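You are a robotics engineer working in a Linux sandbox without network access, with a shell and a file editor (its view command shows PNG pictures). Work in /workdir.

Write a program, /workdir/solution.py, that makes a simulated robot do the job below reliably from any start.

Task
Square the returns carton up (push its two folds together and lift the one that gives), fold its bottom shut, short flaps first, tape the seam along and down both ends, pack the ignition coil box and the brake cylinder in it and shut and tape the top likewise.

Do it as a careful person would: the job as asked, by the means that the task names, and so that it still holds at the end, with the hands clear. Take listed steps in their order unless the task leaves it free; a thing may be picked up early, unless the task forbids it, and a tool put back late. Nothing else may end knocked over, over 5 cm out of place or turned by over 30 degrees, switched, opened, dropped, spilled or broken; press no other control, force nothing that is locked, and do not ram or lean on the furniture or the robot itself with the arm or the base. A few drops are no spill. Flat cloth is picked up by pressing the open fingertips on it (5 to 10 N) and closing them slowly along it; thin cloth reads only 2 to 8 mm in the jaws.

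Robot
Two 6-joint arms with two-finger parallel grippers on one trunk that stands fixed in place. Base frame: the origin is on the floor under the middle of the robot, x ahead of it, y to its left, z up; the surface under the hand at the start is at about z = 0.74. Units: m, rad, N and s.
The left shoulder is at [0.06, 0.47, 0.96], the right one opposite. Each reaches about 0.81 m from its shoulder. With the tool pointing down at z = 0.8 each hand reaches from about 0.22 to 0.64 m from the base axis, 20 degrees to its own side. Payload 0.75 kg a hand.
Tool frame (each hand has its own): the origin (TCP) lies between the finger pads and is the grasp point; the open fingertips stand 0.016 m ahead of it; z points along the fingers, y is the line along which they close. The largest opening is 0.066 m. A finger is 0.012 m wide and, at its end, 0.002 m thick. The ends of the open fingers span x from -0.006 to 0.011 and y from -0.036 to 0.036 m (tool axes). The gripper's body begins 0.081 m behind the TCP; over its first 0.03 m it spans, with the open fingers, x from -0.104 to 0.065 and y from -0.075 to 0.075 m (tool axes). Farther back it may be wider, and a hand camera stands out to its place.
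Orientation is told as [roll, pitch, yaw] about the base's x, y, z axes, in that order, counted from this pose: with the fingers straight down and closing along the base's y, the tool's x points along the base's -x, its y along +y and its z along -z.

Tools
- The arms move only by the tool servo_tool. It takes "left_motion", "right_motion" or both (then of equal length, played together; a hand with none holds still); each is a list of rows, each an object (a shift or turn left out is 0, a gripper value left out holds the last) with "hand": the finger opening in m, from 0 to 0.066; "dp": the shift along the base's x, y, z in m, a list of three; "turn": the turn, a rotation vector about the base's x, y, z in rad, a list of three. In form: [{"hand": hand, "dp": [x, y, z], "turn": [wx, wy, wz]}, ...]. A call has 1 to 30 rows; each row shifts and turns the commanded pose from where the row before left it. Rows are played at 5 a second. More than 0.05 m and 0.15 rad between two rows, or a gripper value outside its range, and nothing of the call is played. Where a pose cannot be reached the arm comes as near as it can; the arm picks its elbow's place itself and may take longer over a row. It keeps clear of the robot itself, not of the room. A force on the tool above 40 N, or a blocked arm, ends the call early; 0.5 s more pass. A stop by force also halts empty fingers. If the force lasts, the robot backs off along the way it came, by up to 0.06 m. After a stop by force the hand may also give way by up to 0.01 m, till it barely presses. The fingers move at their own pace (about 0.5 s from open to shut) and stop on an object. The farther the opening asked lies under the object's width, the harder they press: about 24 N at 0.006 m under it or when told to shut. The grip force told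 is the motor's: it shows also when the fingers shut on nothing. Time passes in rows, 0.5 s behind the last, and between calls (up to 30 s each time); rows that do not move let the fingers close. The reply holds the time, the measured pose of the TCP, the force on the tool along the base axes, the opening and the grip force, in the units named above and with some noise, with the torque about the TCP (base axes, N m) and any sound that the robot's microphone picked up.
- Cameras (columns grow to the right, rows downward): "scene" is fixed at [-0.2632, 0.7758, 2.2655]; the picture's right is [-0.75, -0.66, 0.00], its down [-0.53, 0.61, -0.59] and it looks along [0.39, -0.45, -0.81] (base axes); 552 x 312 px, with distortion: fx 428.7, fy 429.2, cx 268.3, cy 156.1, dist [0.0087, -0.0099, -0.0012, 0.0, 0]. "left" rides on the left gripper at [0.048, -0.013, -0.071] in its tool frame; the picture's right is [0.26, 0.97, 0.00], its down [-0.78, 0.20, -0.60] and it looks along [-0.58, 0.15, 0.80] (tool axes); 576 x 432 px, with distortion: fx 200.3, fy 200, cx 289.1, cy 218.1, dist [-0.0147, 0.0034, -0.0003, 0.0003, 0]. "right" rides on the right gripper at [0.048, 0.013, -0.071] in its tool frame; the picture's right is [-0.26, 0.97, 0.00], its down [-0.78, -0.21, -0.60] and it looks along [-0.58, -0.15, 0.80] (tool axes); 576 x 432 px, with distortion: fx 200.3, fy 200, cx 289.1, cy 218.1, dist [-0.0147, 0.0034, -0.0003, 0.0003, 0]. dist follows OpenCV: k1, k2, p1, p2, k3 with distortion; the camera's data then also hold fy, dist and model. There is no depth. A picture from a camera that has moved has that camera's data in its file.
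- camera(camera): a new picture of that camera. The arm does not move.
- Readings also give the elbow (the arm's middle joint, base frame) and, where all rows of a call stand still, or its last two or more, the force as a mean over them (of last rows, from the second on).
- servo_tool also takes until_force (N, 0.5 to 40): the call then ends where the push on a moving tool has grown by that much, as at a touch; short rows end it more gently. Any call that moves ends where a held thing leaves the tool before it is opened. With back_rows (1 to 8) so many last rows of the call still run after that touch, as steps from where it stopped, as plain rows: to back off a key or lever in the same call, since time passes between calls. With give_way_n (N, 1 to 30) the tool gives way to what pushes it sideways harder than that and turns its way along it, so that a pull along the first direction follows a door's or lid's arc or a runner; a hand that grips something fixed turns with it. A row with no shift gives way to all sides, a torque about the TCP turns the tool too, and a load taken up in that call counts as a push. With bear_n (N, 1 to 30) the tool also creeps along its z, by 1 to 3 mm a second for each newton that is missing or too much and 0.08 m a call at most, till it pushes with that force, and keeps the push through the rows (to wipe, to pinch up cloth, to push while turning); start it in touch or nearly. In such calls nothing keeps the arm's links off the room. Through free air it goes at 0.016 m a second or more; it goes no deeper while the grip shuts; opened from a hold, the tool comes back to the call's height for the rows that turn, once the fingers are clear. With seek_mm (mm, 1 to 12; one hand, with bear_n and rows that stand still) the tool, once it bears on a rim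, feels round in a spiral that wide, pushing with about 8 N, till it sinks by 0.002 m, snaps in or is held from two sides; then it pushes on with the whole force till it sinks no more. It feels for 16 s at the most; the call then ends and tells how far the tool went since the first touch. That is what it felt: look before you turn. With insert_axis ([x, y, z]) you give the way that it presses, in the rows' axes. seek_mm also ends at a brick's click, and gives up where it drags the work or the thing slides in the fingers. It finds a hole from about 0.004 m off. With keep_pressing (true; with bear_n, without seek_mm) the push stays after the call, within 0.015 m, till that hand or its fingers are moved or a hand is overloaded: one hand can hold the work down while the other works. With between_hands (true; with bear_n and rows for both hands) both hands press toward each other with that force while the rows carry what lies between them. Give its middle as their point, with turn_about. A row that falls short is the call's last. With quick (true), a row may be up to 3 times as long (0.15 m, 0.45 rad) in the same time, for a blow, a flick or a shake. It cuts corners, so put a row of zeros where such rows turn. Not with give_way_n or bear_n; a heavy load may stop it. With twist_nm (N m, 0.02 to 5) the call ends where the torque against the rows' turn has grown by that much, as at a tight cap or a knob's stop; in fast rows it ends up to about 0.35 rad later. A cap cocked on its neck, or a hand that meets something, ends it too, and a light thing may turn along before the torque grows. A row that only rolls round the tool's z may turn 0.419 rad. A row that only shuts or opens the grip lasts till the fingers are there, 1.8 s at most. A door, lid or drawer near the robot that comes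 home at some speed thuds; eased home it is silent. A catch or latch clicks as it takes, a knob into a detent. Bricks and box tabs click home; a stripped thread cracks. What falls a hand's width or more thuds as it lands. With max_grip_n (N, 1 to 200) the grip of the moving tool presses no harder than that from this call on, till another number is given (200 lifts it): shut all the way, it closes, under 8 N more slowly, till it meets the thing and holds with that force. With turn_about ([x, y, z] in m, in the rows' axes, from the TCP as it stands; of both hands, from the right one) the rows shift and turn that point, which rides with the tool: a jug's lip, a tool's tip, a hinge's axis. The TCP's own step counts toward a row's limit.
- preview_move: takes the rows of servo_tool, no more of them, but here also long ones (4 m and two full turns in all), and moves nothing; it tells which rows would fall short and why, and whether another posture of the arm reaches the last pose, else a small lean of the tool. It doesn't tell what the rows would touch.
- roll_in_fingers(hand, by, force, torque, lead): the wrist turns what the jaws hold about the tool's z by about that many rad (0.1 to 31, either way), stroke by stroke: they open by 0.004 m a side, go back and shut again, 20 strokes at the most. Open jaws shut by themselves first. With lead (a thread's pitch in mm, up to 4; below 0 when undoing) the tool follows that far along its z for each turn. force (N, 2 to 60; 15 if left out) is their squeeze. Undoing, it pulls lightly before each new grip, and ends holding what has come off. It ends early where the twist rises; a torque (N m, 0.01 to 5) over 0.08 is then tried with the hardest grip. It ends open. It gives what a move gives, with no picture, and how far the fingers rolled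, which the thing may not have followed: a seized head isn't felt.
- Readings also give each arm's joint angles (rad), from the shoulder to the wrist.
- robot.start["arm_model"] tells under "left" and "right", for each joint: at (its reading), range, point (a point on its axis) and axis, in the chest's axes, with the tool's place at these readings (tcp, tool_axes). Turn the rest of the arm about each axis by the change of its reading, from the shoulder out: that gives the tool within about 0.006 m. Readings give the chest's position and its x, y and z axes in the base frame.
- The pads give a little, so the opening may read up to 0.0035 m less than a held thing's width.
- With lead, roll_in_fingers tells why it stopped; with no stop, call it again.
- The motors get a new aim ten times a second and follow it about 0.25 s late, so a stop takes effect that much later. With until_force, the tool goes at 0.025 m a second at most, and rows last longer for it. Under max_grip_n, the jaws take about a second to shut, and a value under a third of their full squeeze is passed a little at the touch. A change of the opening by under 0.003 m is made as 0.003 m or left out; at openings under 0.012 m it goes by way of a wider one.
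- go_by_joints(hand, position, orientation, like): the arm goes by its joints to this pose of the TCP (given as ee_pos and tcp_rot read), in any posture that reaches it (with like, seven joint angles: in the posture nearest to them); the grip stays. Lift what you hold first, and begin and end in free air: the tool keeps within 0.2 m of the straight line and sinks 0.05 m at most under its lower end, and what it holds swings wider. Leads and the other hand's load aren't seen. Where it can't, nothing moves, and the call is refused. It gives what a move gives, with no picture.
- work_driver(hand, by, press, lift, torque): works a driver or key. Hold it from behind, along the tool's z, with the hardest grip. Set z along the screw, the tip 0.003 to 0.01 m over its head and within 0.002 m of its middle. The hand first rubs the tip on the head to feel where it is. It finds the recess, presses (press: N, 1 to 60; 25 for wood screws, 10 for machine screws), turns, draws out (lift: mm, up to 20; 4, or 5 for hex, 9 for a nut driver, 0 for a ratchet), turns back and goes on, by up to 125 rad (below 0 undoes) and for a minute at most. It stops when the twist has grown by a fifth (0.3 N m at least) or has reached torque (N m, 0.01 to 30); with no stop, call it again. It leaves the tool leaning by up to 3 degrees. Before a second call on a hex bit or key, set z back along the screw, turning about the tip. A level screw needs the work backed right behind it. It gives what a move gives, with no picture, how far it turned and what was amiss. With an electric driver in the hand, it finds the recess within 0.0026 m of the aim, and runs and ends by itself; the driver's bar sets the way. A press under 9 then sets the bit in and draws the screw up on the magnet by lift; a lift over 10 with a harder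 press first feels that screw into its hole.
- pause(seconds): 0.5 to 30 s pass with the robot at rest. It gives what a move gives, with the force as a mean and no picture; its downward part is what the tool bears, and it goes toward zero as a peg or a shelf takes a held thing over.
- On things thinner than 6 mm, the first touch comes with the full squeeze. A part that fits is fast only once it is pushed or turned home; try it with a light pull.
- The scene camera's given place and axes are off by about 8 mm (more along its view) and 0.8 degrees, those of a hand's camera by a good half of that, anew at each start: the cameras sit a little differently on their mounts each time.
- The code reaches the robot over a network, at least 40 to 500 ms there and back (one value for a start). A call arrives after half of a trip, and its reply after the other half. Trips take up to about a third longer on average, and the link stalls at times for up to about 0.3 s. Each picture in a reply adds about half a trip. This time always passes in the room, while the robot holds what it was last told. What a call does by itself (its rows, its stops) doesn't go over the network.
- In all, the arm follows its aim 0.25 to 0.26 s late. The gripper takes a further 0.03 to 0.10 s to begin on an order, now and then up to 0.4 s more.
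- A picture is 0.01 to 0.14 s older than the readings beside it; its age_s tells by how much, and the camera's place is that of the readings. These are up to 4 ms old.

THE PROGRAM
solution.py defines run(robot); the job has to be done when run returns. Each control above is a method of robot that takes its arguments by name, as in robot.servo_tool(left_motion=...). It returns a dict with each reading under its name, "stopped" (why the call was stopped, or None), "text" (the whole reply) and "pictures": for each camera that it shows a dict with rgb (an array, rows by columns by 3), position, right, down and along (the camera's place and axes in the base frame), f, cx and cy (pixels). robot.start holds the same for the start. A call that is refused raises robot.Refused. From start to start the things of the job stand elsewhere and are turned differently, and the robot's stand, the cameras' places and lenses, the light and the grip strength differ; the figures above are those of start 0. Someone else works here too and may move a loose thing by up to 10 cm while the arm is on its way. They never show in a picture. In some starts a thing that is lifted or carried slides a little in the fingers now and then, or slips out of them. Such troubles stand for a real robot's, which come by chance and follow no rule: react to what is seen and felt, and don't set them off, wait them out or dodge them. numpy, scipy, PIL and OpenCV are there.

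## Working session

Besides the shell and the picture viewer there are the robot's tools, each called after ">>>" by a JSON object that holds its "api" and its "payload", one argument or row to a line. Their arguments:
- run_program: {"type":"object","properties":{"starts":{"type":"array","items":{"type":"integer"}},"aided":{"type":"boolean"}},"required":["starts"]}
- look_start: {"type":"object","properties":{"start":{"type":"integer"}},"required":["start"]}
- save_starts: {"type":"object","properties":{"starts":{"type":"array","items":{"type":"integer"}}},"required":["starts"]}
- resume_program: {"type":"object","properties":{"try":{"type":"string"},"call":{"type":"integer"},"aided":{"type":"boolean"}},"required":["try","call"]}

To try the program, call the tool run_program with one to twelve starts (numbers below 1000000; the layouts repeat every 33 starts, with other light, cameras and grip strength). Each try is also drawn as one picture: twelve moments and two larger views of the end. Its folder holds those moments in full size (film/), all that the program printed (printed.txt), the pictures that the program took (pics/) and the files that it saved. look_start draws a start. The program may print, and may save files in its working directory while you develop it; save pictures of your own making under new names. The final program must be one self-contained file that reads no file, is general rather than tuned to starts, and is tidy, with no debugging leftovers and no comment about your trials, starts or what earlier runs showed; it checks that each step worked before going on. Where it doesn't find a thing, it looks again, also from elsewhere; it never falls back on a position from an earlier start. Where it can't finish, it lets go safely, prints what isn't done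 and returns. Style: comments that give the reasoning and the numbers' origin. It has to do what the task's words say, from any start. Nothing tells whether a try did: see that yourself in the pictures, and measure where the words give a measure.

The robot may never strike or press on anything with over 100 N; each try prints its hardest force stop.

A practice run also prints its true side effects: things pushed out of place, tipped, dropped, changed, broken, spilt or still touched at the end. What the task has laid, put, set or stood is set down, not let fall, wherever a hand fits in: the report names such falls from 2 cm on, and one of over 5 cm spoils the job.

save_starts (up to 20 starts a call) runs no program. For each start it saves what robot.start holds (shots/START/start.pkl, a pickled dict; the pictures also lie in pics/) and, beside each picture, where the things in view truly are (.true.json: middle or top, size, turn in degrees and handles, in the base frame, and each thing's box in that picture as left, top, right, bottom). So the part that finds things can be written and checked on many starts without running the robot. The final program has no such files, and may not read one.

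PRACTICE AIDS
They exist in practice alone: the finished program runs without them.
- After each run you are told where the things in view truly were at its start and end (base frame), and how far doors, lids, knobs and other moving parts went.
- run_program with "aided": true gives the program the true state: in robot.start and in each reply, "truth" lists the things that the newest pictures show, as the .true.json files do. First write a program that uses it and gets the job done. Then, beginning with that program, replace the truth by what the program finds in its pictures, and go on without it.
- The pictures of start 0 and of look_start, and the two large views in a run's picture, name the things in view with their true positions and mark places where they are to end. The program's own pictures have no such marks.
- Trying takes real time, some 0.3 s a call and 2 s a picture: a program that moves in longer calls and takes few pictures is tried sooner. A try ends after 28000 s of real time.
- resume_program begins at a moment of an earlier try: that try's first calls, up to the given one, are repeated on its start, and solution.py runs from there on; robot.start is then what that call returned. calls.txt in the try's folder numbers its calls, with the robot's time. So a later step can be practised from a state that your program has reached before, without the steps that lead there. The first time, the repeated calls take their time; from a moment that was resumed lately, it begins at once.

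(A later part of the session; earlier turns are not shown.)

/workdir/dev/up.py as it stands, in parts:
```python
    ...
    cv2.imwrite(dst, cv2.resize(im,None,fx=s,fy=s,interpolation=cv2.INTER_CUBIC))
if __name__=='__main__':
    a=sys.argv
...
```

```bash
cd /workdir; ls -R runs/004_start0; cut -c1-400 runs/004_start0/printed.txt; cat runs/004_start0/calls.txt
```

```text
runs/004_start0:
calls.txt
film
film.png
pics
printed.txt
solution.py

runs/004_start0/film:
00_0s.png
01_0s.png
02_6s.png
03_6s.png
04_6s.png
05_6s.png
06_8s.png
07_8s.png
08_8s.png
09_8s.png
10_13s.png
11_13s.png

runs/004_start0/pics:
000_left.json
000_left.png
000_right.json
000_right.png
000_scene.json
000_scene.png
009_right.json
009_right.png
010_scene.json
010_scene.png
012_right.json
012_right.png
014_left.json
014_left.png
right target [ 0.35 -0.45  1.  ] got [0.3512, -0.4485, 1.0037] roterr [ 0.014  0.007 -0.004] [7.1, 1.0, 1.8] None []
t: 3.2
left_ee_pos: [0.3346, 0.2502, 1.0471]
left_tcp_rot: [0.007, 0.011, 0.0]
left_contact_force: [-1.1, -0.2, -0.1]
left_torque: [0.01, -0.09, 0.0]
left_width: 0.066
left_grasp_force: 0.1
left_joint angles: [0.674, -0.016, 0.0, 1.634, 0.002, 1.538, 0.674]
left_elbow: [0.103, 0.436, 1.261]
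right_ee_pos: [0.3512, -0.4485, 1.0037]
right_tcp_rot: [0.014, 0.007, -0.004]
right_contact_force: [7.1, 1.0, 1.8]
right_torque: [-0.04, 0.22, 0.05]
right_width: 0.066
right_grasp_force: 0.0
right_joint angles: [0.065, -0.197, 0.0, 1.976, 0.014, 1.368, 0.065]
right_elbow: [0.06, -0.47, 1.266]
right joints allow a turn about the tool's z of: [2.967, -2.967]
chest position: [0.0001, 0.0001, 0.96]
chest axes: [[1.0, 0.0, 0.0], [0.0, 1.0, 0.0], [0.0, 0.0, 1.0]]
['stopped', 'text', 't', 'left_ee_pos', 'left_tcp_rot', 'left_contact_force', 'left_torque', 'left_width', 'left_grasp_force', 'left_joint angles', 'left_elbow', 'right_ee_pos', 'right_tcp_rot', 'right_contact_force', 'right_torque', 'right_width', 'right_grasp_force', 'right_joint angles', 'right_elbow', "right joints allow a turn about the tool's z of", 'chest position', 'chest axes', 'truth', '
[0.3512, -0.4485, 1.0037] 4.0
[0.3511, -0.4485, 1.0036] 4.8
[0.3511, -0.4485, 1.0036] 5.5
[0.351, -0.4485, 1.0037] 6.3
[0.3495, -0.4486, 1.0045] 7.1
[0.3486, -0.4489, 1.0045] 7.9
taken
[{'name': 'returns carton', 'centre': [0.352, -0.065, 0.742], 'size': [0.24, 0.101, 0.004], 'yaw': -90.0, 'tilt': 0, 'foot_top_z': [0.74, 0.743]}, {'name': 'ignition coil box', 'centre': [0.461, 0.373, 0.767], 'size': [0.11, 0.05, 0.055], 'yaw': -166.0, 'tilt': 0, 'foot_top_z': [0.74, 0.795]}, {'name': 'returns carton inside', 'top': [0.307, -0.065, 0.828], 'size': [0.228, 0.158], 'yaw': -90.0}, {
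[{'name': 'returns carton', 'centre': [0.352, -0.065, 0.742], 'size': [0.24, 0.101, 0.004], 'yaw': -90.0, 'tilt': 0, 'foot_top_z': [0.74, 0.743]}, {'name': 'ignition coil box', 'centre': [0.461, 0.373, 0.767], 'size': [0.11, 0.05, 0.055], 'yaw': -166.0, 'tilt': 0, 'foot_top_z': [0.74, 0.795]}, {'name': 'returns carton inside', 'top': [0.307, -0.065, 0.828], 'size': [0.228, 0.158], 'yaw': -90.0}, {
right target [ 0.42 -0.55  0.9 ] got [0.4173, -0.5492, 0.9061] roterr [ 0.007 -0.019 -0.   ] [-6.9, 2.3, -0.6] None []
[{'name': 'returns carton', 'centre': [0.352, -0.065, 0.742], 'size': [0.24, 0.101, 0.004], 'yaw': -90.0, 'tilt': 0, 'foot_top_z': [0.74, 0.743]}, {'name': 'ignition coil box', 'centre': [0.461, 0.373, 0.767], 'size': [0.11, 0.05, 0.055], 'yaw': -166.0, 'tilt': 0, 'foot_top_z': [0.74, 0.795]}, {'name': 'returns carton inside', 'top': [0.307, -0.065, 0.828], 'size': [0.228, 0.158], 'yaw': -90.0}, {
left target [ 0.42 -0.05  0.95] got [0.4178, -0.0388, 0.946] roterr [0.008 0.014 0.004] [-2.6, 5.2, -0.2] None []
right hand would fall short: row 1 (row 1: the arm is stretched; short by 0.132 m and 0.0 rad; no clear posture reaches the last pose from here)
['Refused', 'start']
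1 3.2 s servo_tool
2 4.0 s servo_tool
3 4.8 s servo_tool
4 5.5 s servo_tool
5 6.3 s servo_tool
6 7.1 s servo_tool
7 7.9 s servo_tool
8 7.9 s camera
9 8.0 s camera
10 9.9 s servo_tool
11 9.9 s camera
12 12.8 s servo_tool
13 12.9 s camera
14 13.0 s preview_move
```

```bash
cd /workdir; cat > dev/mont.py <<'E'
import sys, cv2, numpy as np, os
def mont(files, dst, cols=2, s=1.0):
    ims=[]
    for f in files:
        im=cv2.imread(f); im=cv2.resize(im,None,fx=s,fy=s,interpolation=cv2.INTER_CUBIC if s>1 else cv2.INTER_AREA)
        cv2.putText(im,os.path.basename(f)[:-4],(4,16),0,0.5,(0,255,255),1); ims.append(im)
    h=max(i.shape[0] for i in ims); w=max(i.shape[1] for i in ims)
    rows=(len(ims)+cols-1)//cols
    out=np.zeros((rows*h,cols*w,3),np.uint8)
    for k,i in enumerate(ims): out[k//cols*h:k//cols*h+i.shape[0],k%cols*w:k%cols*w+i.shape[1]]=i
    cv2.imwrite(dst,out)
if __name__=='__main__':
    mont(sys.argv[4:],sys.argv[1],int(sys.argv[2]),float(sys.argv[3]))
E
python3 dev/mont.py view/a.png 2 1.5 runs/004_start0/pics/{009_right,012_right,014_left}.png runs/004_start0/film/11*.png
```

```text
(no output)
```

View /workdir/view/a.png

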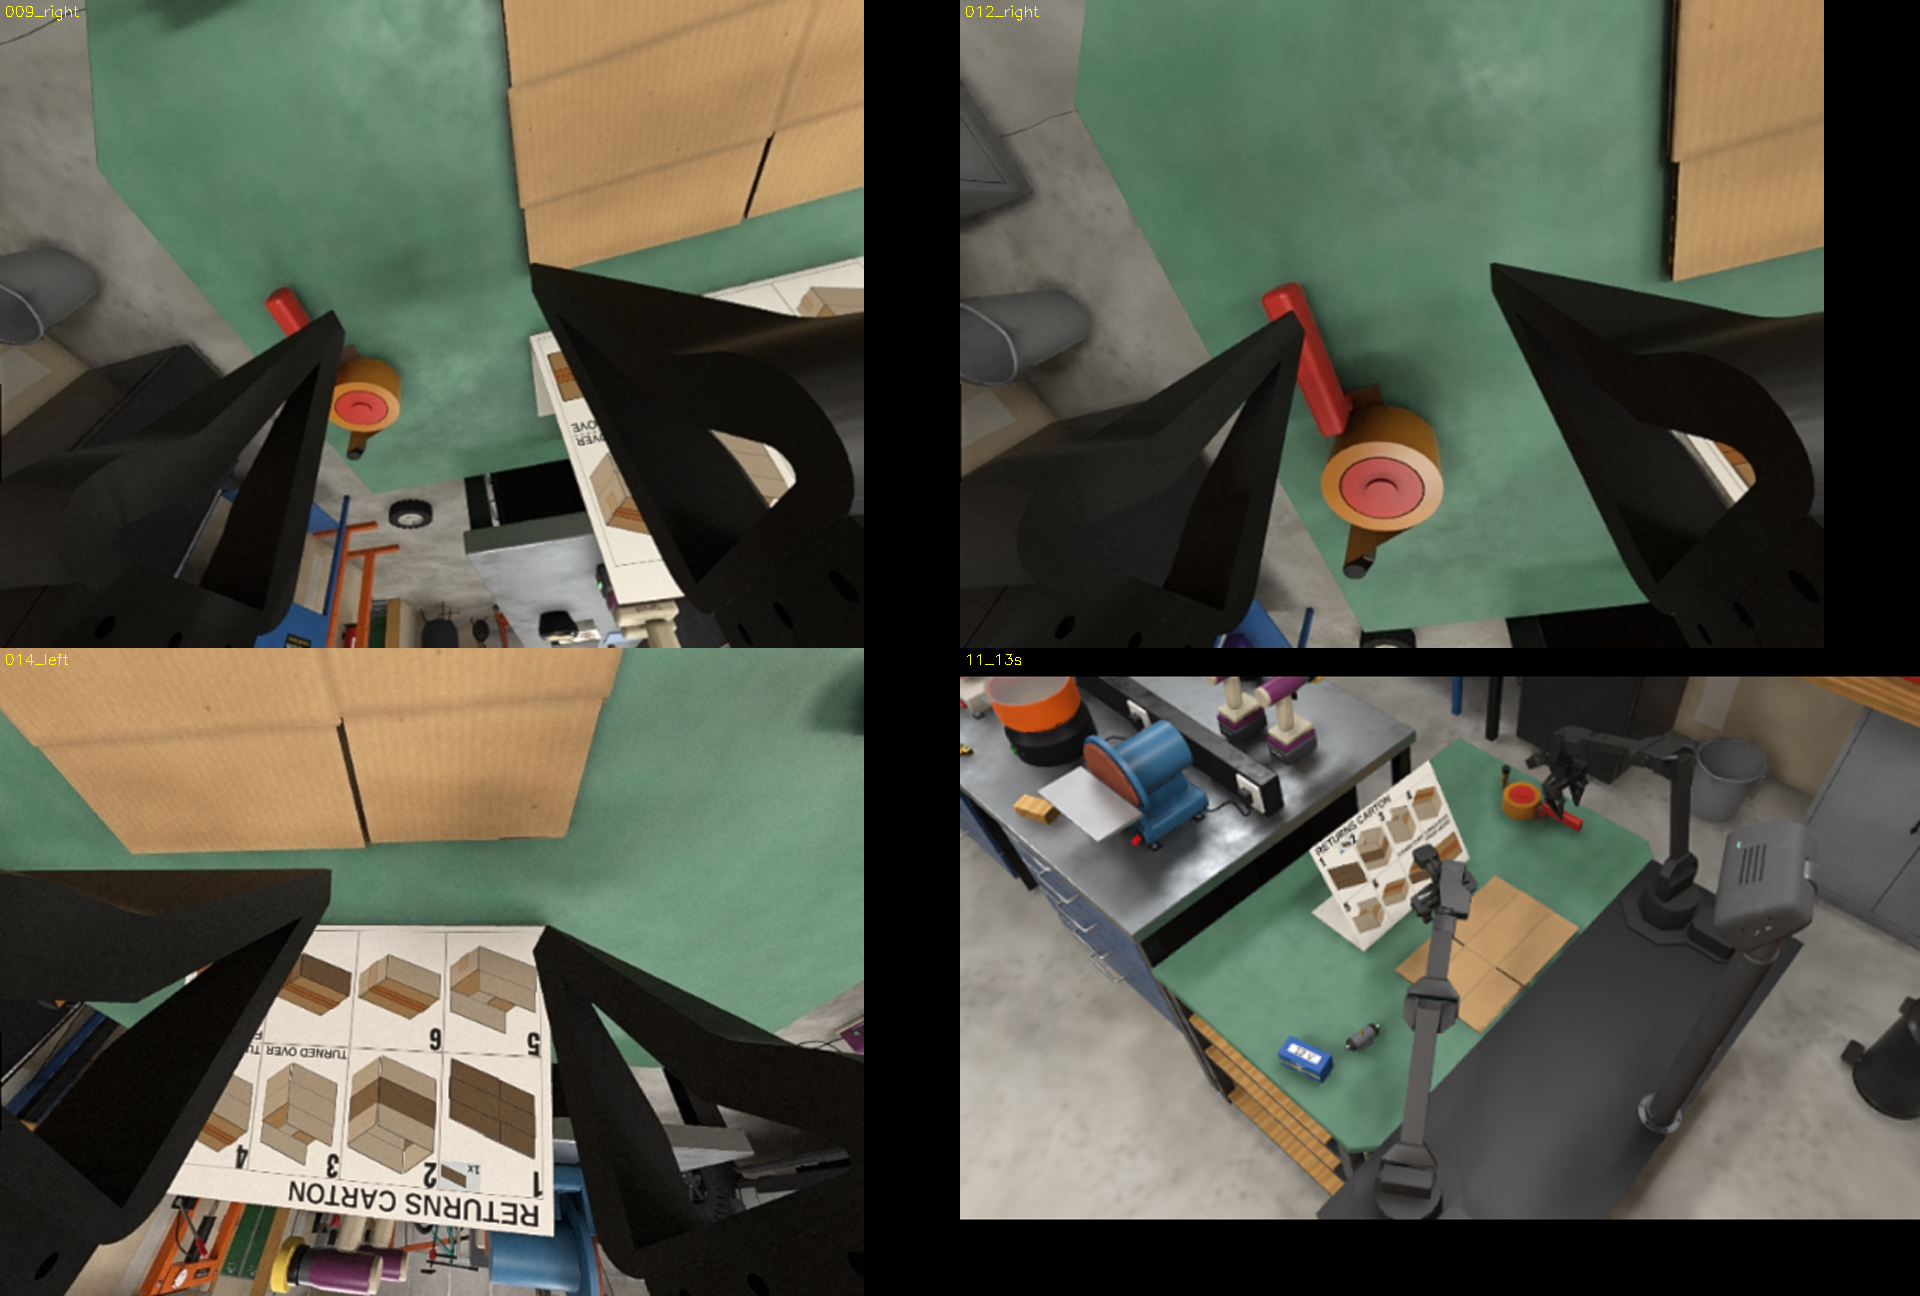

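```bash
cd /workdir; cat > dev/kin.py <<'E'
import math
import numpy as np, cv2
from scipy.spatial.transform import Rotation as Rot
R0=np.diag([-1.,1,-1])
def R_of(rpy): return Rot.from_euler('xyz',rpy).as_matrix()@R0
def rpy_of(R): return Rot.from_matrix(R@R0).as_euler('xyz')
def Rx(a): c,s=math.cos(a),math.sin(a); return np.array([[1,0,0],[0,c,-s],[0,s,c]])
def Ry(a): c,s=math.cos(a),math.sin(a); return np.array([[c,0,s],[0,1,0],[-s,0,c]])
def Rz(a): c,s=math.cos(a),math.sin(a); return np.array([[c,-s,0],[s,c,0],[0,0,1]])
def rv(w): return Rot.from_rotvec(w).as_matrix()
def logR(R): return Rot.from_matrix(R).as_rotvec()
def unit(v): v=np.asarray(v,float); return v/np.linalg.norm(v)
def V(*a): return np.array(a,float)
def wrap(a): return (a+np.pi)%(2*np.pi)-np.pi
SIDE={'left':1,'right':-1}
UP,UPA,FORE,HAND=math.hypot(.3,.05955),math.atan2(.05955,.3),.3,.1999
QLO=V(-3.054,-1.815,.035,-3.054,-1.832,-3.054); QHI=V(3.054,1.221,3.106,3.054,2.199,3.054)
def shoulder(h): return V(.06,.47*SIDE[h],.96)
def fk(h,q,full=False):
    m=-SIDE[h]; A=Rz(m*q[0]); e=shoulder(h)+A@Ry(q[1]+UPA)@V(0,0,UP)
    B=A@Ry(q[1]+q[2]); w=e+B[:,2]*FORE
    R=B@Rz(m*q[3])@Ry(q[4])@Rz(m*q[5]); p=w+R[:,2]*HAND
    return (p,R,e,w) if full else (p,R)
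def ik(h,p,R):
    m=-SIDE[h]; w=p-R[:,2]*HAND-shoulder(h); d=np.linalg.norm(w)
    if d>UP+FORE-1e-4 or d<.06: return []
    a=math.atan2(w[1],w[0]); el=math.atan2(math.hypot(w[0],w[1]),w[2])
    up=el-math.acos((UP*UP+d*d-FORE*FORE)/(2*UP*d)); fo=el+math.acos((FORE*FORE+d*d-UP*UP)/(2*FORE*d))
    W=(Rz(a)@Ry(fo)).T@R; out=[]
    for s in (1,-1):
        q5=s*math.acos(max(-1,min(1,W[2,2])))
        q4=math.atan2(s*W[1,2],s*W[0,2]); q6=math.atan2(s*W[2,1],-s*W[2,0])
        q=V(m*a,up-UPA,fo-up+UPA,m*q4,q5,m*q6)
        if np.all(q>=QLO) and np.all(q<=QHI): out.append(q)
    return out
def frame(z,x=None,y=None):
    z=unit(z)
    if x is not None: x=unit(np.asarray(x,float)-z*np.dot(x,z)); y=np.cross(z,x)
    else: y=unit(np.asarray(y,float)-z*np.dot(y,z)); x=np.cross(y,z)
    return np.column_stack([x,y,z])
E
cat > dev/t1.py <<'E'
class Bot:
    def __init__(s,robot):
        s.robot=robot; s.r=robot.start; s.cmd={h:s.pose(h) for h in SIDE}; s.mount={}
        for h in SIDE:
            if h in s.r['pictures']:
                c=s.r['pictures'][h]; p,R=s.pose(h)
                s.mount[h]=(R.T@(c['position']-p),R.T@np.column_stack([c['right'],c['down'],c['along']]))
    def pose(s,h): return np.array(s.r[h+'_ee_pos']),R_of(s.r[h+'_tcp_rot'])
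    def q(s,h): return np.delete(s.r[h+'_joint angles'],2)
    def play(s,h,poses,**kw):
        for i in range(0,len(poses),30):
            rows=[]
            for p,R in poses[i:i+30]:
                p0,Ra=s.cmd[h]; rows.append({'dp':list(p-p0),'turn':list(logR(R@Ra.T))}); s.cmd[h]=(p,R)
            s.r=s.robot.servo_tool(**{h+'_motion':rows},**kw)
            if s.r['stopped']: print('STOP',s.r['stopped']); break
        p,R=s.pose(h)
        print(h,np.round(s.cmd[h][0],4),'err',np.round(p-s.cmd[h][0],4),np.round(logR(R@s.cmd[h][1].T),3),s.r[h+'_contact_force'],np.round(s.q(h),2))
    def line(s,h,p,R=None,step=.03,**kw):
        p0,Ra=s.cmd[h]; R=Ra if R is None else R; w=logR(R@Ra.T)
        n=int(max(np.linalg.norm(p-p0)/step,np.linalg.norm(w)/.12))+1
        s.play(h,[(p0+(p-p0)*k/n,rv(w*k/n)@Ra) for k in range(1,n+1)],**kw)
    def joint(s,h,p,R):
        q0=min(ik(h,*s.cmd[h]),key=lambda q:abs(q-s.q(h)).sum()); qs=ik(h,p,R)
        if not qs: print('no ik',p); return
        q1=min(qs,key=lambda q:abs(q-q0).sum()); n=1
        while True:
            P=[fk(h,q0+(q1-q0)*k/n) for k in range(n+1)]
            if all(np.linalg.norm(a[0]-b[0])<.04 and np.linalg.norm(logR(a[1]@b[1].T))<.14 for a,b in zip(P,P[1:])): break
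            n+=1
        s.play(h,P[1:])
    def cam_pose(s,h,c,along,down):
        t,M=s.mount[h]; Rc=frame(along,y=down); R=Rc@M.T
        return c-R@t,R
def run(robot):
    b=Bot(robot); h='right'
    print(b.mount)
    b.line(h,V(.35,-.45,1.0),R_of([0,0,0]))
    for i in range(6): b.line(h,b.cmd[h][0]+V(0,0,.002))
    for i in range(6): b.line(h,b.cmd[h][0]+V(0,0.002,0))
    b.joint(h,V(.45,-.6,1.0),R_of([0,0,-2.8]))
    for c,al,dn in [((.60,-.63,.98),(0,0,-1),(-1,-.3,0)),((.70,-.66,.91),(0,0,-1),(-1,-.3,0)),((.70,-.74,.90),(0,.5,-1),(-1,0,0)),((.70,-.60,.91),(0,-.4,-1),(-1,-.3,0))]:
        p,R=b.cam_pose(h,V(*c),al,dn); print(p,R[:,2]); b.joint(h,p,R); robot.camera(camera=h)
    b.joint(h,V(.45,-.6,1.0),R_of([0,0,-2.8]))
    b.joint(h,V(.45,-.5,1.0),R_of([0,0,0]))
    for c,al,dn in [((.50,-.25,1.02),(1,0,-.7),(0,0,1)),((.50,-.15,1.02),(1,0,-.7),(0,0,1))]:
        p,R=b.cam_pose(h,V(*c),(1,0,-1.6),dn); print(p,R[:,2]); b.joint(h,p+V(0,0,.04),R); robot.camera(camera=h)
E
cat dev/kin.py dev/t1.py > solution.py; python3 - <<'E'
import sys; sys.path.insert(0,'dev')
from kin import *
import pickle
for s in [0,2,9]:
    d=pickle.load(open(f'shots/{s}/start.pkl','rb'))
    for h in SIDE:
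        m=d['arm_model'][h]; q=np.delete(m['at'],2); p,R=fk(h,q)
        print(p-V(0,0,.96)-m['tcp'],logR(R@np.array(m['tool_axes'])),ik(h,p,R)[0]-q)
E
```

```text
[-1.16094042e-04  8.22151160e-06 -1.19029715e-04] [-8.35573196e-05  7.90876271e-04 -7.88838896e-04] [0.00000000e+00 2.08166817e-17 0.00000000e+00 1.08420217e-18
 2.22044605e-16 0.00000000e+00]
[-1.17901190e-04  2.14420717e-05 -1.79224406e-04] [-2.46277057e-05  8.79483906e-04  7.12645572e-04] [ 0.00000000e+00  3.33066907e-16  4.44089210e-16  2.57498016e-18
 -8.88178420e-16  1.11022302e-16]
[-3.83769959e-05 -3.03318137e-05 -1.14733004e-04] [ 8.22355481e-05  6.88548571e-04 -9.18759116e-04] [ 1.11022302e-16  1.38777878e-17  2.22044605e-16  3.03576608e-17
 -2.22044605e-16  0.00000000e+00]
[-9.67272808e-05 -5.28331713e-05 -2.56346988e-04] [-0.00014151  0.00090441  0.00073093] [ 0.00000000e+00 -2.49800181e-16  0.00000000e+00  1.70761842e-18
  4.44089210e-16  1.11022302e-16]
[-1.69272658e-05  2.38080249e-06 -2.03617296e-04] [-7.05001316e-05  7.85259376e-04 -8.75591417e-04] [-1.11022302e-16  2.56739074e-16 -2.22044605e-16 -5.20417043e-18
  0.00000000e+00 -2.22044605e-16]
[-5.21693218e-05  9.46464154e-06 -1.98866266e-04] [-4.53206697e-06  8.23305883e-04  6.63376865e-04] [-1.11022302e-16 -2.77555756e-16  0.00000000e+00 -5.42101086e-19
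  2.22044605e-16  0.00000000e+00]
```

>>> {"api": "run_program", "payload": {
  "starts": [0]
}}

```text
start 0: the program ran to its end; ended at 32 s after 26 calls; force stops 0; side effects: none; picture: runs/005_start0/film.png
truly, at the start (base frame, m): returns carton middle [0.352, -0.065, 0.742], turned -90.0 degrees; ignition coil box middle [0.461, 0.373, 0.767], turned -166.0 degrees; returns carton inside top [0.307, -0.065, 0.828], turned -90.0 degrees; brake cylinder middle [0.409, 0.245, 0.763], turned 80.0 degrees; returns carton left wall middle [0.352, -0.03, 0.749], turned to 2.0 degrees (shut 90.0, open 0.0); returns carton left bottom flap middle [0.262, -0.03, 0.749], turned to 0.0 degrees (shut 90.0, open 0.0); returns carton front bottom flap middle [0.258, -0.065, 0.742], turned to 0.0 degrees (shut 90.0, open 0.0); returns carton left top flap middle [0.442, -0.03, 0.749], turned to 0.0 degrees (shut 90.0, open 0.0); returns carton front top flap middle [0.446, -0.065, 0.742], turned to 0.0 degrees (shut 90.0, open 0.0); returns carton back wall middle [0.352, -0.235, 0.752], turned to 178.0 degrees (shut 90.0, open 0.0); returns carton back bottom flap middle [0.258, -0.235, 0.752], turned to 0.0 degrees (shut 90.0, open 0.0); returns carton back top flap middle [0.446, -0.235, 0.752], turned to 0.0 degrees (shut 90.0, open 0.0); carton leaflet middle [0.682, -0.15, 0.873], turned -90.0 degrees
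truly, at the end (base frame, m): returns carton middle [0.352, -0.065, 0.742], turned -90.0 degrees; ignition coil box middle [0.461, 0.373, 0.767], turned -166.0 degrees; returns carton inside top [0.307, -0.065, 0.828], turned -90.0 degrees; brake cylinder middle [0.409, 0.245, 0.763], turned 80.0 degrees; carton leaflet middle [0.682, -0.15, 0.873], turned -90.0 degrees; returns carton back top flap middle [0.446, -0.235, 0.752], turned to 0.0 degrees (shut 90.0, open 0.0); returns carton back wall middle [0.352, -0.235, 0.752], turned to 178.0 degrees (shut 90.0, open 0.0); returns carton front top flap middle [0.446, -0.065, 0.742], turned to 0.0 degrees (shut 90.0, open 0.0); returns carton left top flap middle [0.442, -0.03, 0.749], turned to 0.0 degrees (shut 90.0, open 0.0); returns carton back bottom flap middle [0.258, -0.235, 0.752], turned to 0.0 degrees (shut 90.0, open 0.0); returns carton left wall middle [0.352, -0.03, 0.749], turned to 2.0 degrees (shut 90.0, open 0.0); returns carton left bottom flap middle [0.262, -0.03, 0.749], turned to 0.0 degrees (shut 90.0, open 0.0); returns carton front bottom flap middle [0.258, -0.065, 0.742], turned to 0.0 degrees (shut 90.0, open 0.0); red tape gun middle [0.565, -0.625, 0.769], turned 0.0 degrees
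truly, parts that move: returns carton left wall turns from 90 (shut) to 0 (open) degrees: 2 at the start, 2 to 2 on the way, 2 at the end; returns carton left bottom flap turns from 90 (shut) to 0 (open) degrees: 0 at the start, 0 to 0 on the way, 0 at the end; returns carton front bottom flap turns from 90 (shut) to 0 (open) degrees: 0 at the start, 0 to 0 on the way, 0 at the end; returns carton left top flap turns from 90 (shut) to 0 (open) degrees: 0 at the start, 0 to 0 on the way, 0 at the end; returns carton front top flap turns from 90 (shut) to 0 (open) degrees: 0 at the start, 0 to 0 on the way, 0 at the end; returns carton back wall turns from 90 (shut) to 0 (open) degrees: 178 at the start, 178 to 178 on the way, 178 at the end; returns carton back bottom flap turns from 90 (shut) to 0 (open) degrees: 0 at the start, 0 to 0 on the way, 0 at the end; returns carton back top flap turns from 90 (shut) to 0 (open) degrees: 0 at the start, 0 to 0 on the way, 0 at the end
-0.2   1.97  0.01  1.4   0.06]
right [ 0.35  -0.45   1.012] err [-0.0017  0.0006 -0.0017] [ 0.014  0.018 -0.002] [0.6, -1.0, -4.9] [ 0.06 -0.2   1.96  0.01  1.4   0.06]
right [ 0.35  -0.448  1.012] err [-0.0015 -0.0003 -0.0011] [ 0.014  0.018 -0.002] [0.9, -0.5, -3.7] [ 0.07 -0.2   1.96  0.01  1.4   0.06]
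right [ 0.35  -0.446  1.012] err [-0.0014 -0.0001 -0.0007] [ 0.014  0.016 -0.002] [1.7, -0.8, -4.3] [ 0.07 -0.2   1.96  0.01  1.4   0.07]
right [ 0.35  -0.444  1.012] err [-0.0015 -0.0004 -0.0007] [ 0.014  0.016 -0.002] [2.4, 0.5, -2.7] [ 0.08 -0.2   1.96  0.01  1.4   0.08]
right [ 0.35  -0.442  1.012] err [-0.0018  0.0002 -0.0006] [ 0.014  0.016 -0.002] [1.9, 0.7, -2.3] [ 0.09 -0.2   1.96  0.01  1.4   0.09]
right [ 0.35  -0.44   1.012] err [-0.0017 -0.0004 -0.0003] [ 0.012  0.016 -0.002] [-0.1, 0.1, -3.7] [ 0.09 -0.2   1.96  0.01  1.4   0.09]
right [ 0.35  -0.438  1.012] err [-0.002  -0.0002 -0.0002] [ 0.012  0.014 -0.002] [1.3, -0.4, -2.8] [ 0.1  -0.2   1.96  0.01  1.4   0.1 ]
right [ 0.45 -0.6   1.  ] err [-0.0017  0.0027  0.0035] [-0.017  0.02   0.007] [-7.4, 2.4, -3.6] [-0.31  0.18  1.52 -0.02  1.45  2.49]
[ 0.60245143 -0.62856988  0.89317745] [ 0.57146657  0.17288169 -0.80212862]
right [ 0.6024 -0.6286  0.8932] err [-0.0038  0.0028  0.0055] [-0.015  0.029 -0.009] [-3.6, 2.2, 1.5] [-0.41  0.51  1.52  0.59  0.71  1.82]
[ 0.70245143 -0.65856988  0.82317745] [ 0.57146657  0.17288169 -0.80212862]
right [ 0.7025 -0.6586  0.8232] err [-0.0069  0.0017 -0.0018] [-0.008  0.025 -0.015] [-12.2, 5.5, 1.7] [-0.39  0.98  0.9   0.51  0.83  1.94]
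[ 0.70275898 -0.70057663  0.82264112] [ 0.59704289  0.35995795 -0.71682809]
no ik [ 0.70275898 -0.70057663  0.82264112]
[ 0.70247926 -0.63096258  0.82887428] [ 0.57477734 -0.14792282 -0.80474984]
right [ 0.7025 -0.631   0.8289] err [-0.005   0.0043 -0.0176] [-0.003  0.043 -0.014] [13.5, -3.0, -4.2] [-0.23  0.9   1.1  -0.05  0.55  2.3 ]
right [ 0.45 -0.6   1.  ] err [ 0.0044  0.0003 -0.0029] [-0.021  0.028  0.009] [8.1, -2.9, 0.9] [-0.3   0.22  1.5  -0.03  1.44  2.49]
right [ 0.45 -0.5   1.  ] err [ 0.0019  0.0004 -0.002 ] [ 0.016  0.01  -0.007] [9.8, -1.2, -0.4] [-0.08  0.14  1.61  0.02  1.41 -0.08]
[ 0.54367625 -0.25066539  0.94491237] [-0.08116404 -0.00138092 -0.99663581]
right [ 0.5437 -0.2507  0.9849] err [-0.0013  0.0019  0.0012] [0.011 0.01  0.001] [-13.8, -6.3, -5.6] [0.41 0.76 0.64 0.05 1.82 0.16]
[ 0.54367625 -0.15066539  0.94491237] [-0.08116404 -0.00138092 -0.99663581]
no ik [ 0.54367625 -0.15066539  0.98491237]
```

```bash
cd /workdir; ls runs/005_start0/pics/*.png; head -3 runs/005_start0/printed.txt; python3 dev/mont.py view/a.png 2 1.5 $(ls runs/005_start0/pics/*right.png | sed -n '2,3p;5,6p')
```

```text
runs/005_start0/pics/000_left.png
runs/005_start0/pics/000_right.png
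runs/005_start0/pics/000_scene.png
runs/005_start0/pics/019_right.png
runs/005_start0/pics/021_right.png
runs/005_start0/pics/022_right.png
runs/005_start0/pics/024_right.png
runs/005_start0/pics/030_right.png
runs/005_start0/pics/031_right.png
{'left': (array([ 0.04987911, -0.01340577, -0.07065118]), array([[ 2.55300058e-01, -7.75966090e-01, -5.76849057e-01],
       [ 9.66830159e-01,  2.04282965e-01,  1.53087035e-01],
       [-9.24488178e-04, -5.96856304e-01,  8.02394526e-01]])), 'right': (array([ 0.04782756,  0.01324924, -0.07129931]), array([[-0.2559388 , -0.77526427, -0.57747617],
```

View /workdir/view/a.png

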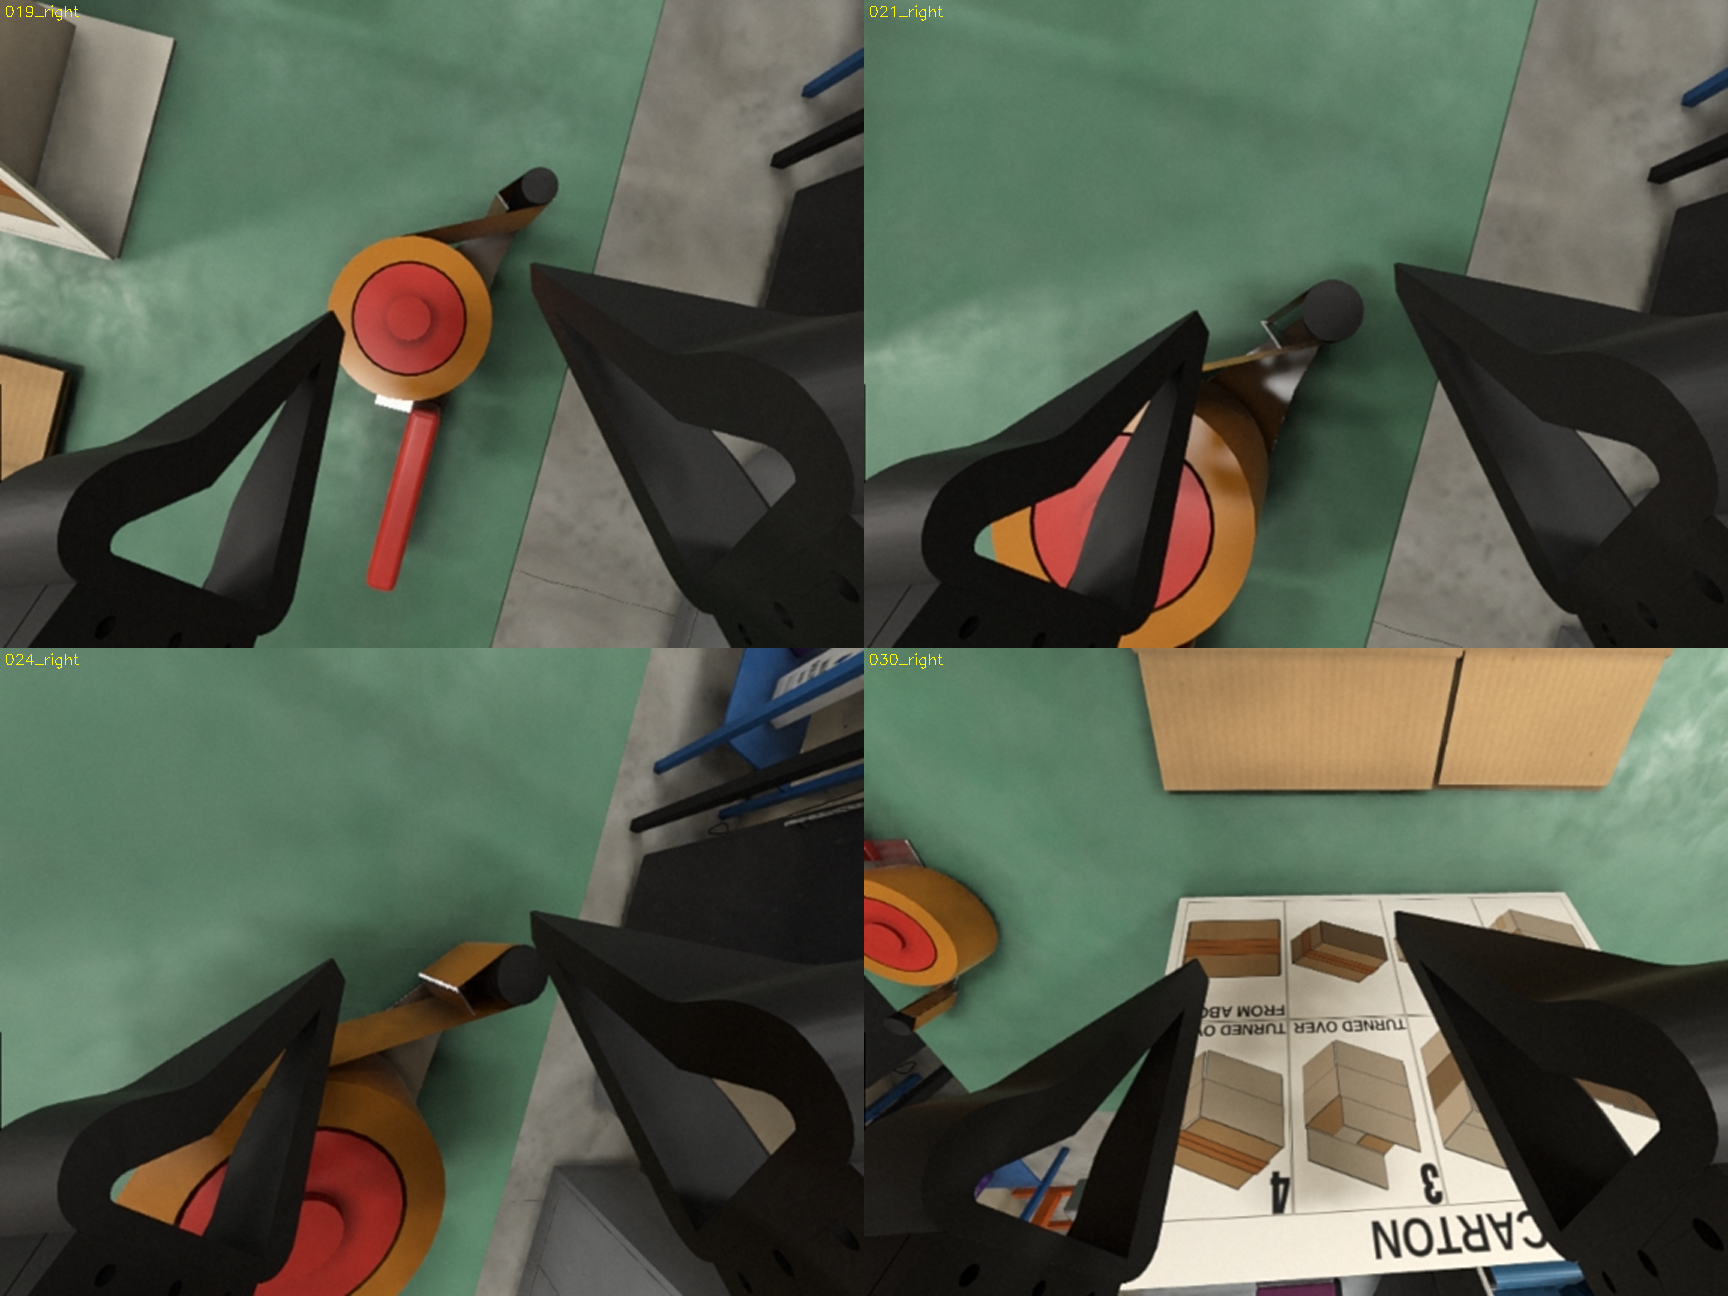

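```bash
cd /workdir; cat > dev/vis.py <<'E'
import json, cv2, numpy as np
def load(path):
    c=json.load(open(path[:-4]+'.json')); c={k:(np.array(v) if isinstance(v,list) else v) for k,v in c.items()}
    c['rgb']=cv2.imread(path)[:,:,::-1].copy(); return c
def proj(c,P):
    d=np.asarray(P,float)-c['position']; z=d@c['along']; x=d@c['right']/z; y=d@c['down']/z
    k1,k2,p1,p2,k3=c['dist']; r=np.minimum(x*x+y*y,6); g=1+r*(k1+r*(k2+r*k3))
    u=c['cx']+c['f']*(x*g+2*p1*x*y+p2*(r+2*x*x)); v=c['cy']+c['fy']*(y*g+p1*(r+2*y*y)+2*p2*x*y)
    return np.stack([np.where(z>0,u,-1e4),np.where(z>0,v,-1e4)],-1)
def ortho(c,z,x0,x1,y0,y1,res,grid=0.02):
    xs=np.arange(x0,x1,res); ys=np.arange(y1,y0,-res); X,Y=np.meshgrid(xs,ys)
    uv=proj(c,np.stack([X,Y,X*0+z],-1)).astype(np.float32)
    im=cv2.remap(c['rgb'][:,:,::-1],uv[...,0],uv[...,1],cv2.INTER_CUBIC)
    if grid:
        o=im.copy()
        for x in np.arange(np.ceil(x0/grid)*grid,x1,grid):
            u=int(round((x-x0)/res)); cv2.line(o,(u,0),(u,len(ys)),(255,255,0),1); cv2.putText(im,'%.2f'%x,(u-14,12),0,.38,(255,255,255),1)
        for y in np.arange(np.ceil(y0/grid)*grid,y1,grid):
            v=int(round((y1-y)/res)); cv2.line(o,(0,v),(len(xs),v),(255,255,0),1); cv2.putText(im,'%.2f'%y,(0,v),0,.38,(255,255,255),1)
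        im=cv2.addWeighted(im,.75,o,.25,0)
    return im
E
python3 - <<'E'
import sys; sys.path.insert(0,'dev')
from vis import *
a=ortho(load('runs/005_start0/pics/019_right.png'),.793,.39,.75,-.72,-.53,.0003)
b=ortho(load('runs/005_start0/pics/021_right.png'),.793,.63,.75,-.72,-.62,.0002,.01)
c=ortho(load('runs/005_start0/pics/024_right.png'),.793,.63,.75,-.72,-.62,.0002,.01)
bc=np.hstack([b,c]); w=min(a.shape[1],bc.shape[1])
cv2.imwrite('view/a.png',np.vstack([a[:,:w],bc[:,:w]]))
E
```

```text
(no output)
```

View /workdir/view/a.png

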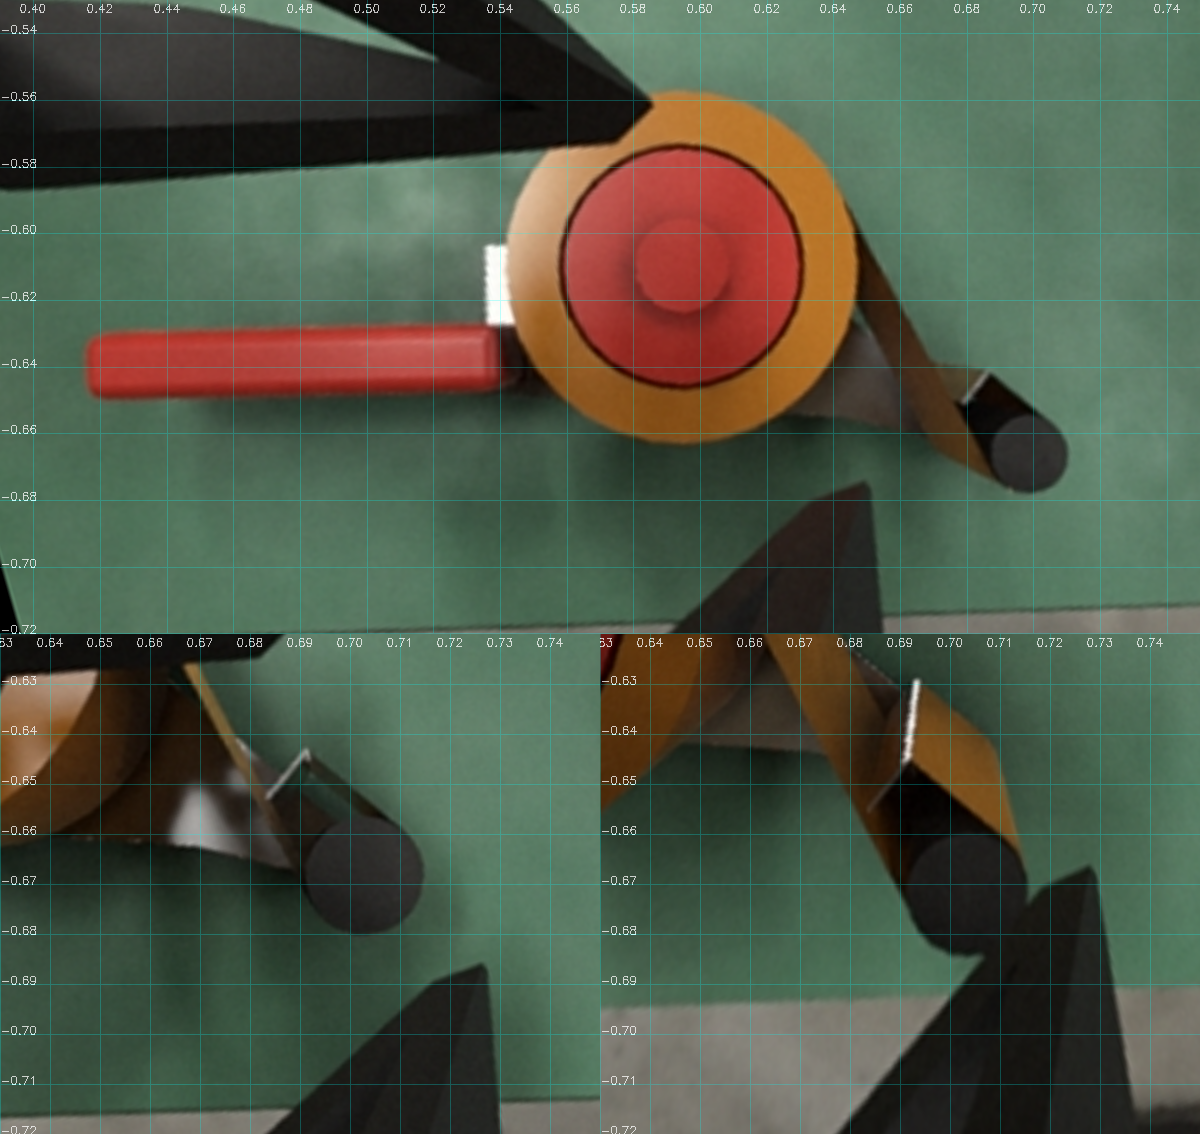

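```bash
cd /workdir
cat > dev/bot.py <<'E'
class Bot:
    def __init__(s,robot):
        s.robot=robot; s.r=robot.start; s.cmd={h:s.pose(h) for h in SIDE}; s.T={}; s.note()
        s.mount={'left':(V(.048,-.013,-.071),np.array([[.2553,-.776,-.5768],[.9668,.2043,.1531],[0,-.5969,.8024]])),
                 'right':(V(.048,.013,-.071),np.array([[-.2553,-.776,-.5768],[.9668,-.2043,-.1531],[0,-.5969,.8024]]))}
    def note(s):
        t=s.r.get('truth') or []
        for x in t: s.T[x['name'].replace('returns carton ','')]=x
        s.seen=[x['name'].replace('returns carton ','') for x in t]
    def state(s):
        T=s.T; o=''
        for n in ['left wall','right wall','back wall']:
            if n in s.seen: o+=' %s%s %g'%(n[0].upper(),T[n]['centre'],T[n]['now'])
        for e in ['bottom','top']:
            o+=' '+e[0]+':'+','.join('%s%g'%(w[0],T[w+' '+e+' flap']['now']) for w in ['left','right','front','back'] if w+' '+e+' flap' in s.seen)
        return o
    def pose(s,h): return np.array(s.r[h+'_ee_pos']),R_of(s.r[h+'_tcp_rot'])
    def q(s,h): return np.delete(s.r[h+'_joint angles'],2)
    def cam(s,c):
        r=s.robot.camera(camera=c)
        for x in r.get('truth') or []: s.T[x['name'].replace('returns carton ','')]=x
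        return r['pictures'][c]
    def play(s,paths,hand=None,quiet=False,**kw):
        n=max(len(p) for p in paths.values())
        paths={h:list(p)+[p[-1]]*(n-len(p)) for h,p in paths.items()}
        for i in range(0,n,30):
            a={}
            for h in paths:
                rows=[]
                for p,R in paths[h][i:i+30]:
                    p0,Ra=s.cmd[h]; rows.append({'dp':[float(x) for x in p-p0],'turn':[float(x) for x in logR(R@Ra.T)]}); s.cmd[h]=(p,R)
                if hand and h in hand and i==0: rows[0]['hand']=hand[h]
                a[h+'_motion']=rows
            s.r=s.robot.servo_tool(**a,**kw); s.note()
            if s.r['stopped']:
                print('STOP',s.r['stopped'])
                for h in paths: s.cmd[h]=s.pose(h)
                break
        if not quiet:
            o='t%.0f'%s.r['t']
            for h in paths:
                p,R=s.pose(h); o+=' %s %s e%s F%s w%.3f'%(h[0],np.round(p,3),np.round((p-s.cmd[h][0])*1000).astype(int),np.round(s.r[h+'_contact_force']).astype(int),s.r[h+'_width'])
            print(o+s.state())
    def lpath(s,h,p,R=None,step=.03,n=None,start=None):
        p0,Ra=start or s.cmd[h]; R=Ra if R is None else R; w=logR(R@Ra.T)
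        n=n or int(max(np.linalg.norm(p-p0)/step,np.linalg.norm(w)/.12))+1
        return [(p0+(p-p0)*k/n,rv(w*k/n)@Ra) for k in range(1,n+1)]
    def line(s,h,p,R=None,step=.03,**kw): s.play({h:s.lpath(h,p,R,step)},**kw)
    def by(s,h,d,step=.03,**kw): s.line(h,s.cmd[h][0]+np.array(d,float),None,step,**kw)
    def grip(s,h,w,**kw): s.play({h:[s.cmd[h]]*2},hand={h:w},**kw)
    def jpath(s,h,p,R):
        q0=min(ik(h,*s.cmd[h]) or [s.q(h)],key=lambda q:abs(q-s.q(h)).sum()); qs=ik(h,p,R)
        if not qs: print('no ik',h,p); return [s.cmd[h]]
        q1=min(qs,key=lambda q:abs(q-q0).sum()); n=1
        while True:
            P=[s.cmd[h]]+[fk(h,q0+(q1-q0)*k/n) for k in range(1,n+1)]
            if all(np.linalg.norm(a[0]-b[0])<.04 and np.linalg.norm(logR(a[1]@b[1].T))<.14 for a,b in zip(P,P[1:])) or n>200: break
            n+=1
        return P[1:]
    def joint(s,h,p,R,**kw): s.play({h:s.jpath(h,p,R)},**kw)
    def cam_pose(s,h,c,along,down):
        t,M=s.mount[h]; R=frame(along,y=down)@M.T; R=Rot.from_matrix(R).as_matrix()
        return c-R@t,R
np.set_printoptions(suppress=True,precision=4,linewidth=200)
L,Rr='left','right'
E
cat > dev/t2.py <<'E'
def run(robot):
    b=Bot(robot)
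    b.joint(Rr,V(.33,-.12,.93),R_of([0,0,0]),hand={Rr:0.0})
    b.joint(L,*b.cam_pose(L,V(.33,.13,1.0),(0,-1,0),(0,0,1))); b.cam(L)
    b.joint(Rr,V(.33,-.12,.93),R_of([0,0,1.57])); b.cam(L)
    b.grip(Rr,.066); b.cam(L)
    b.joint(Rr,V(.33,-.12,.93),R_of([0,0,0.6])); b.cam(L)
    b.grip(L,0); b.cam(L)
E
cat dev/kin.py dev/bot.py dev/t2.py > solution.py
```

```text
(no output)
```

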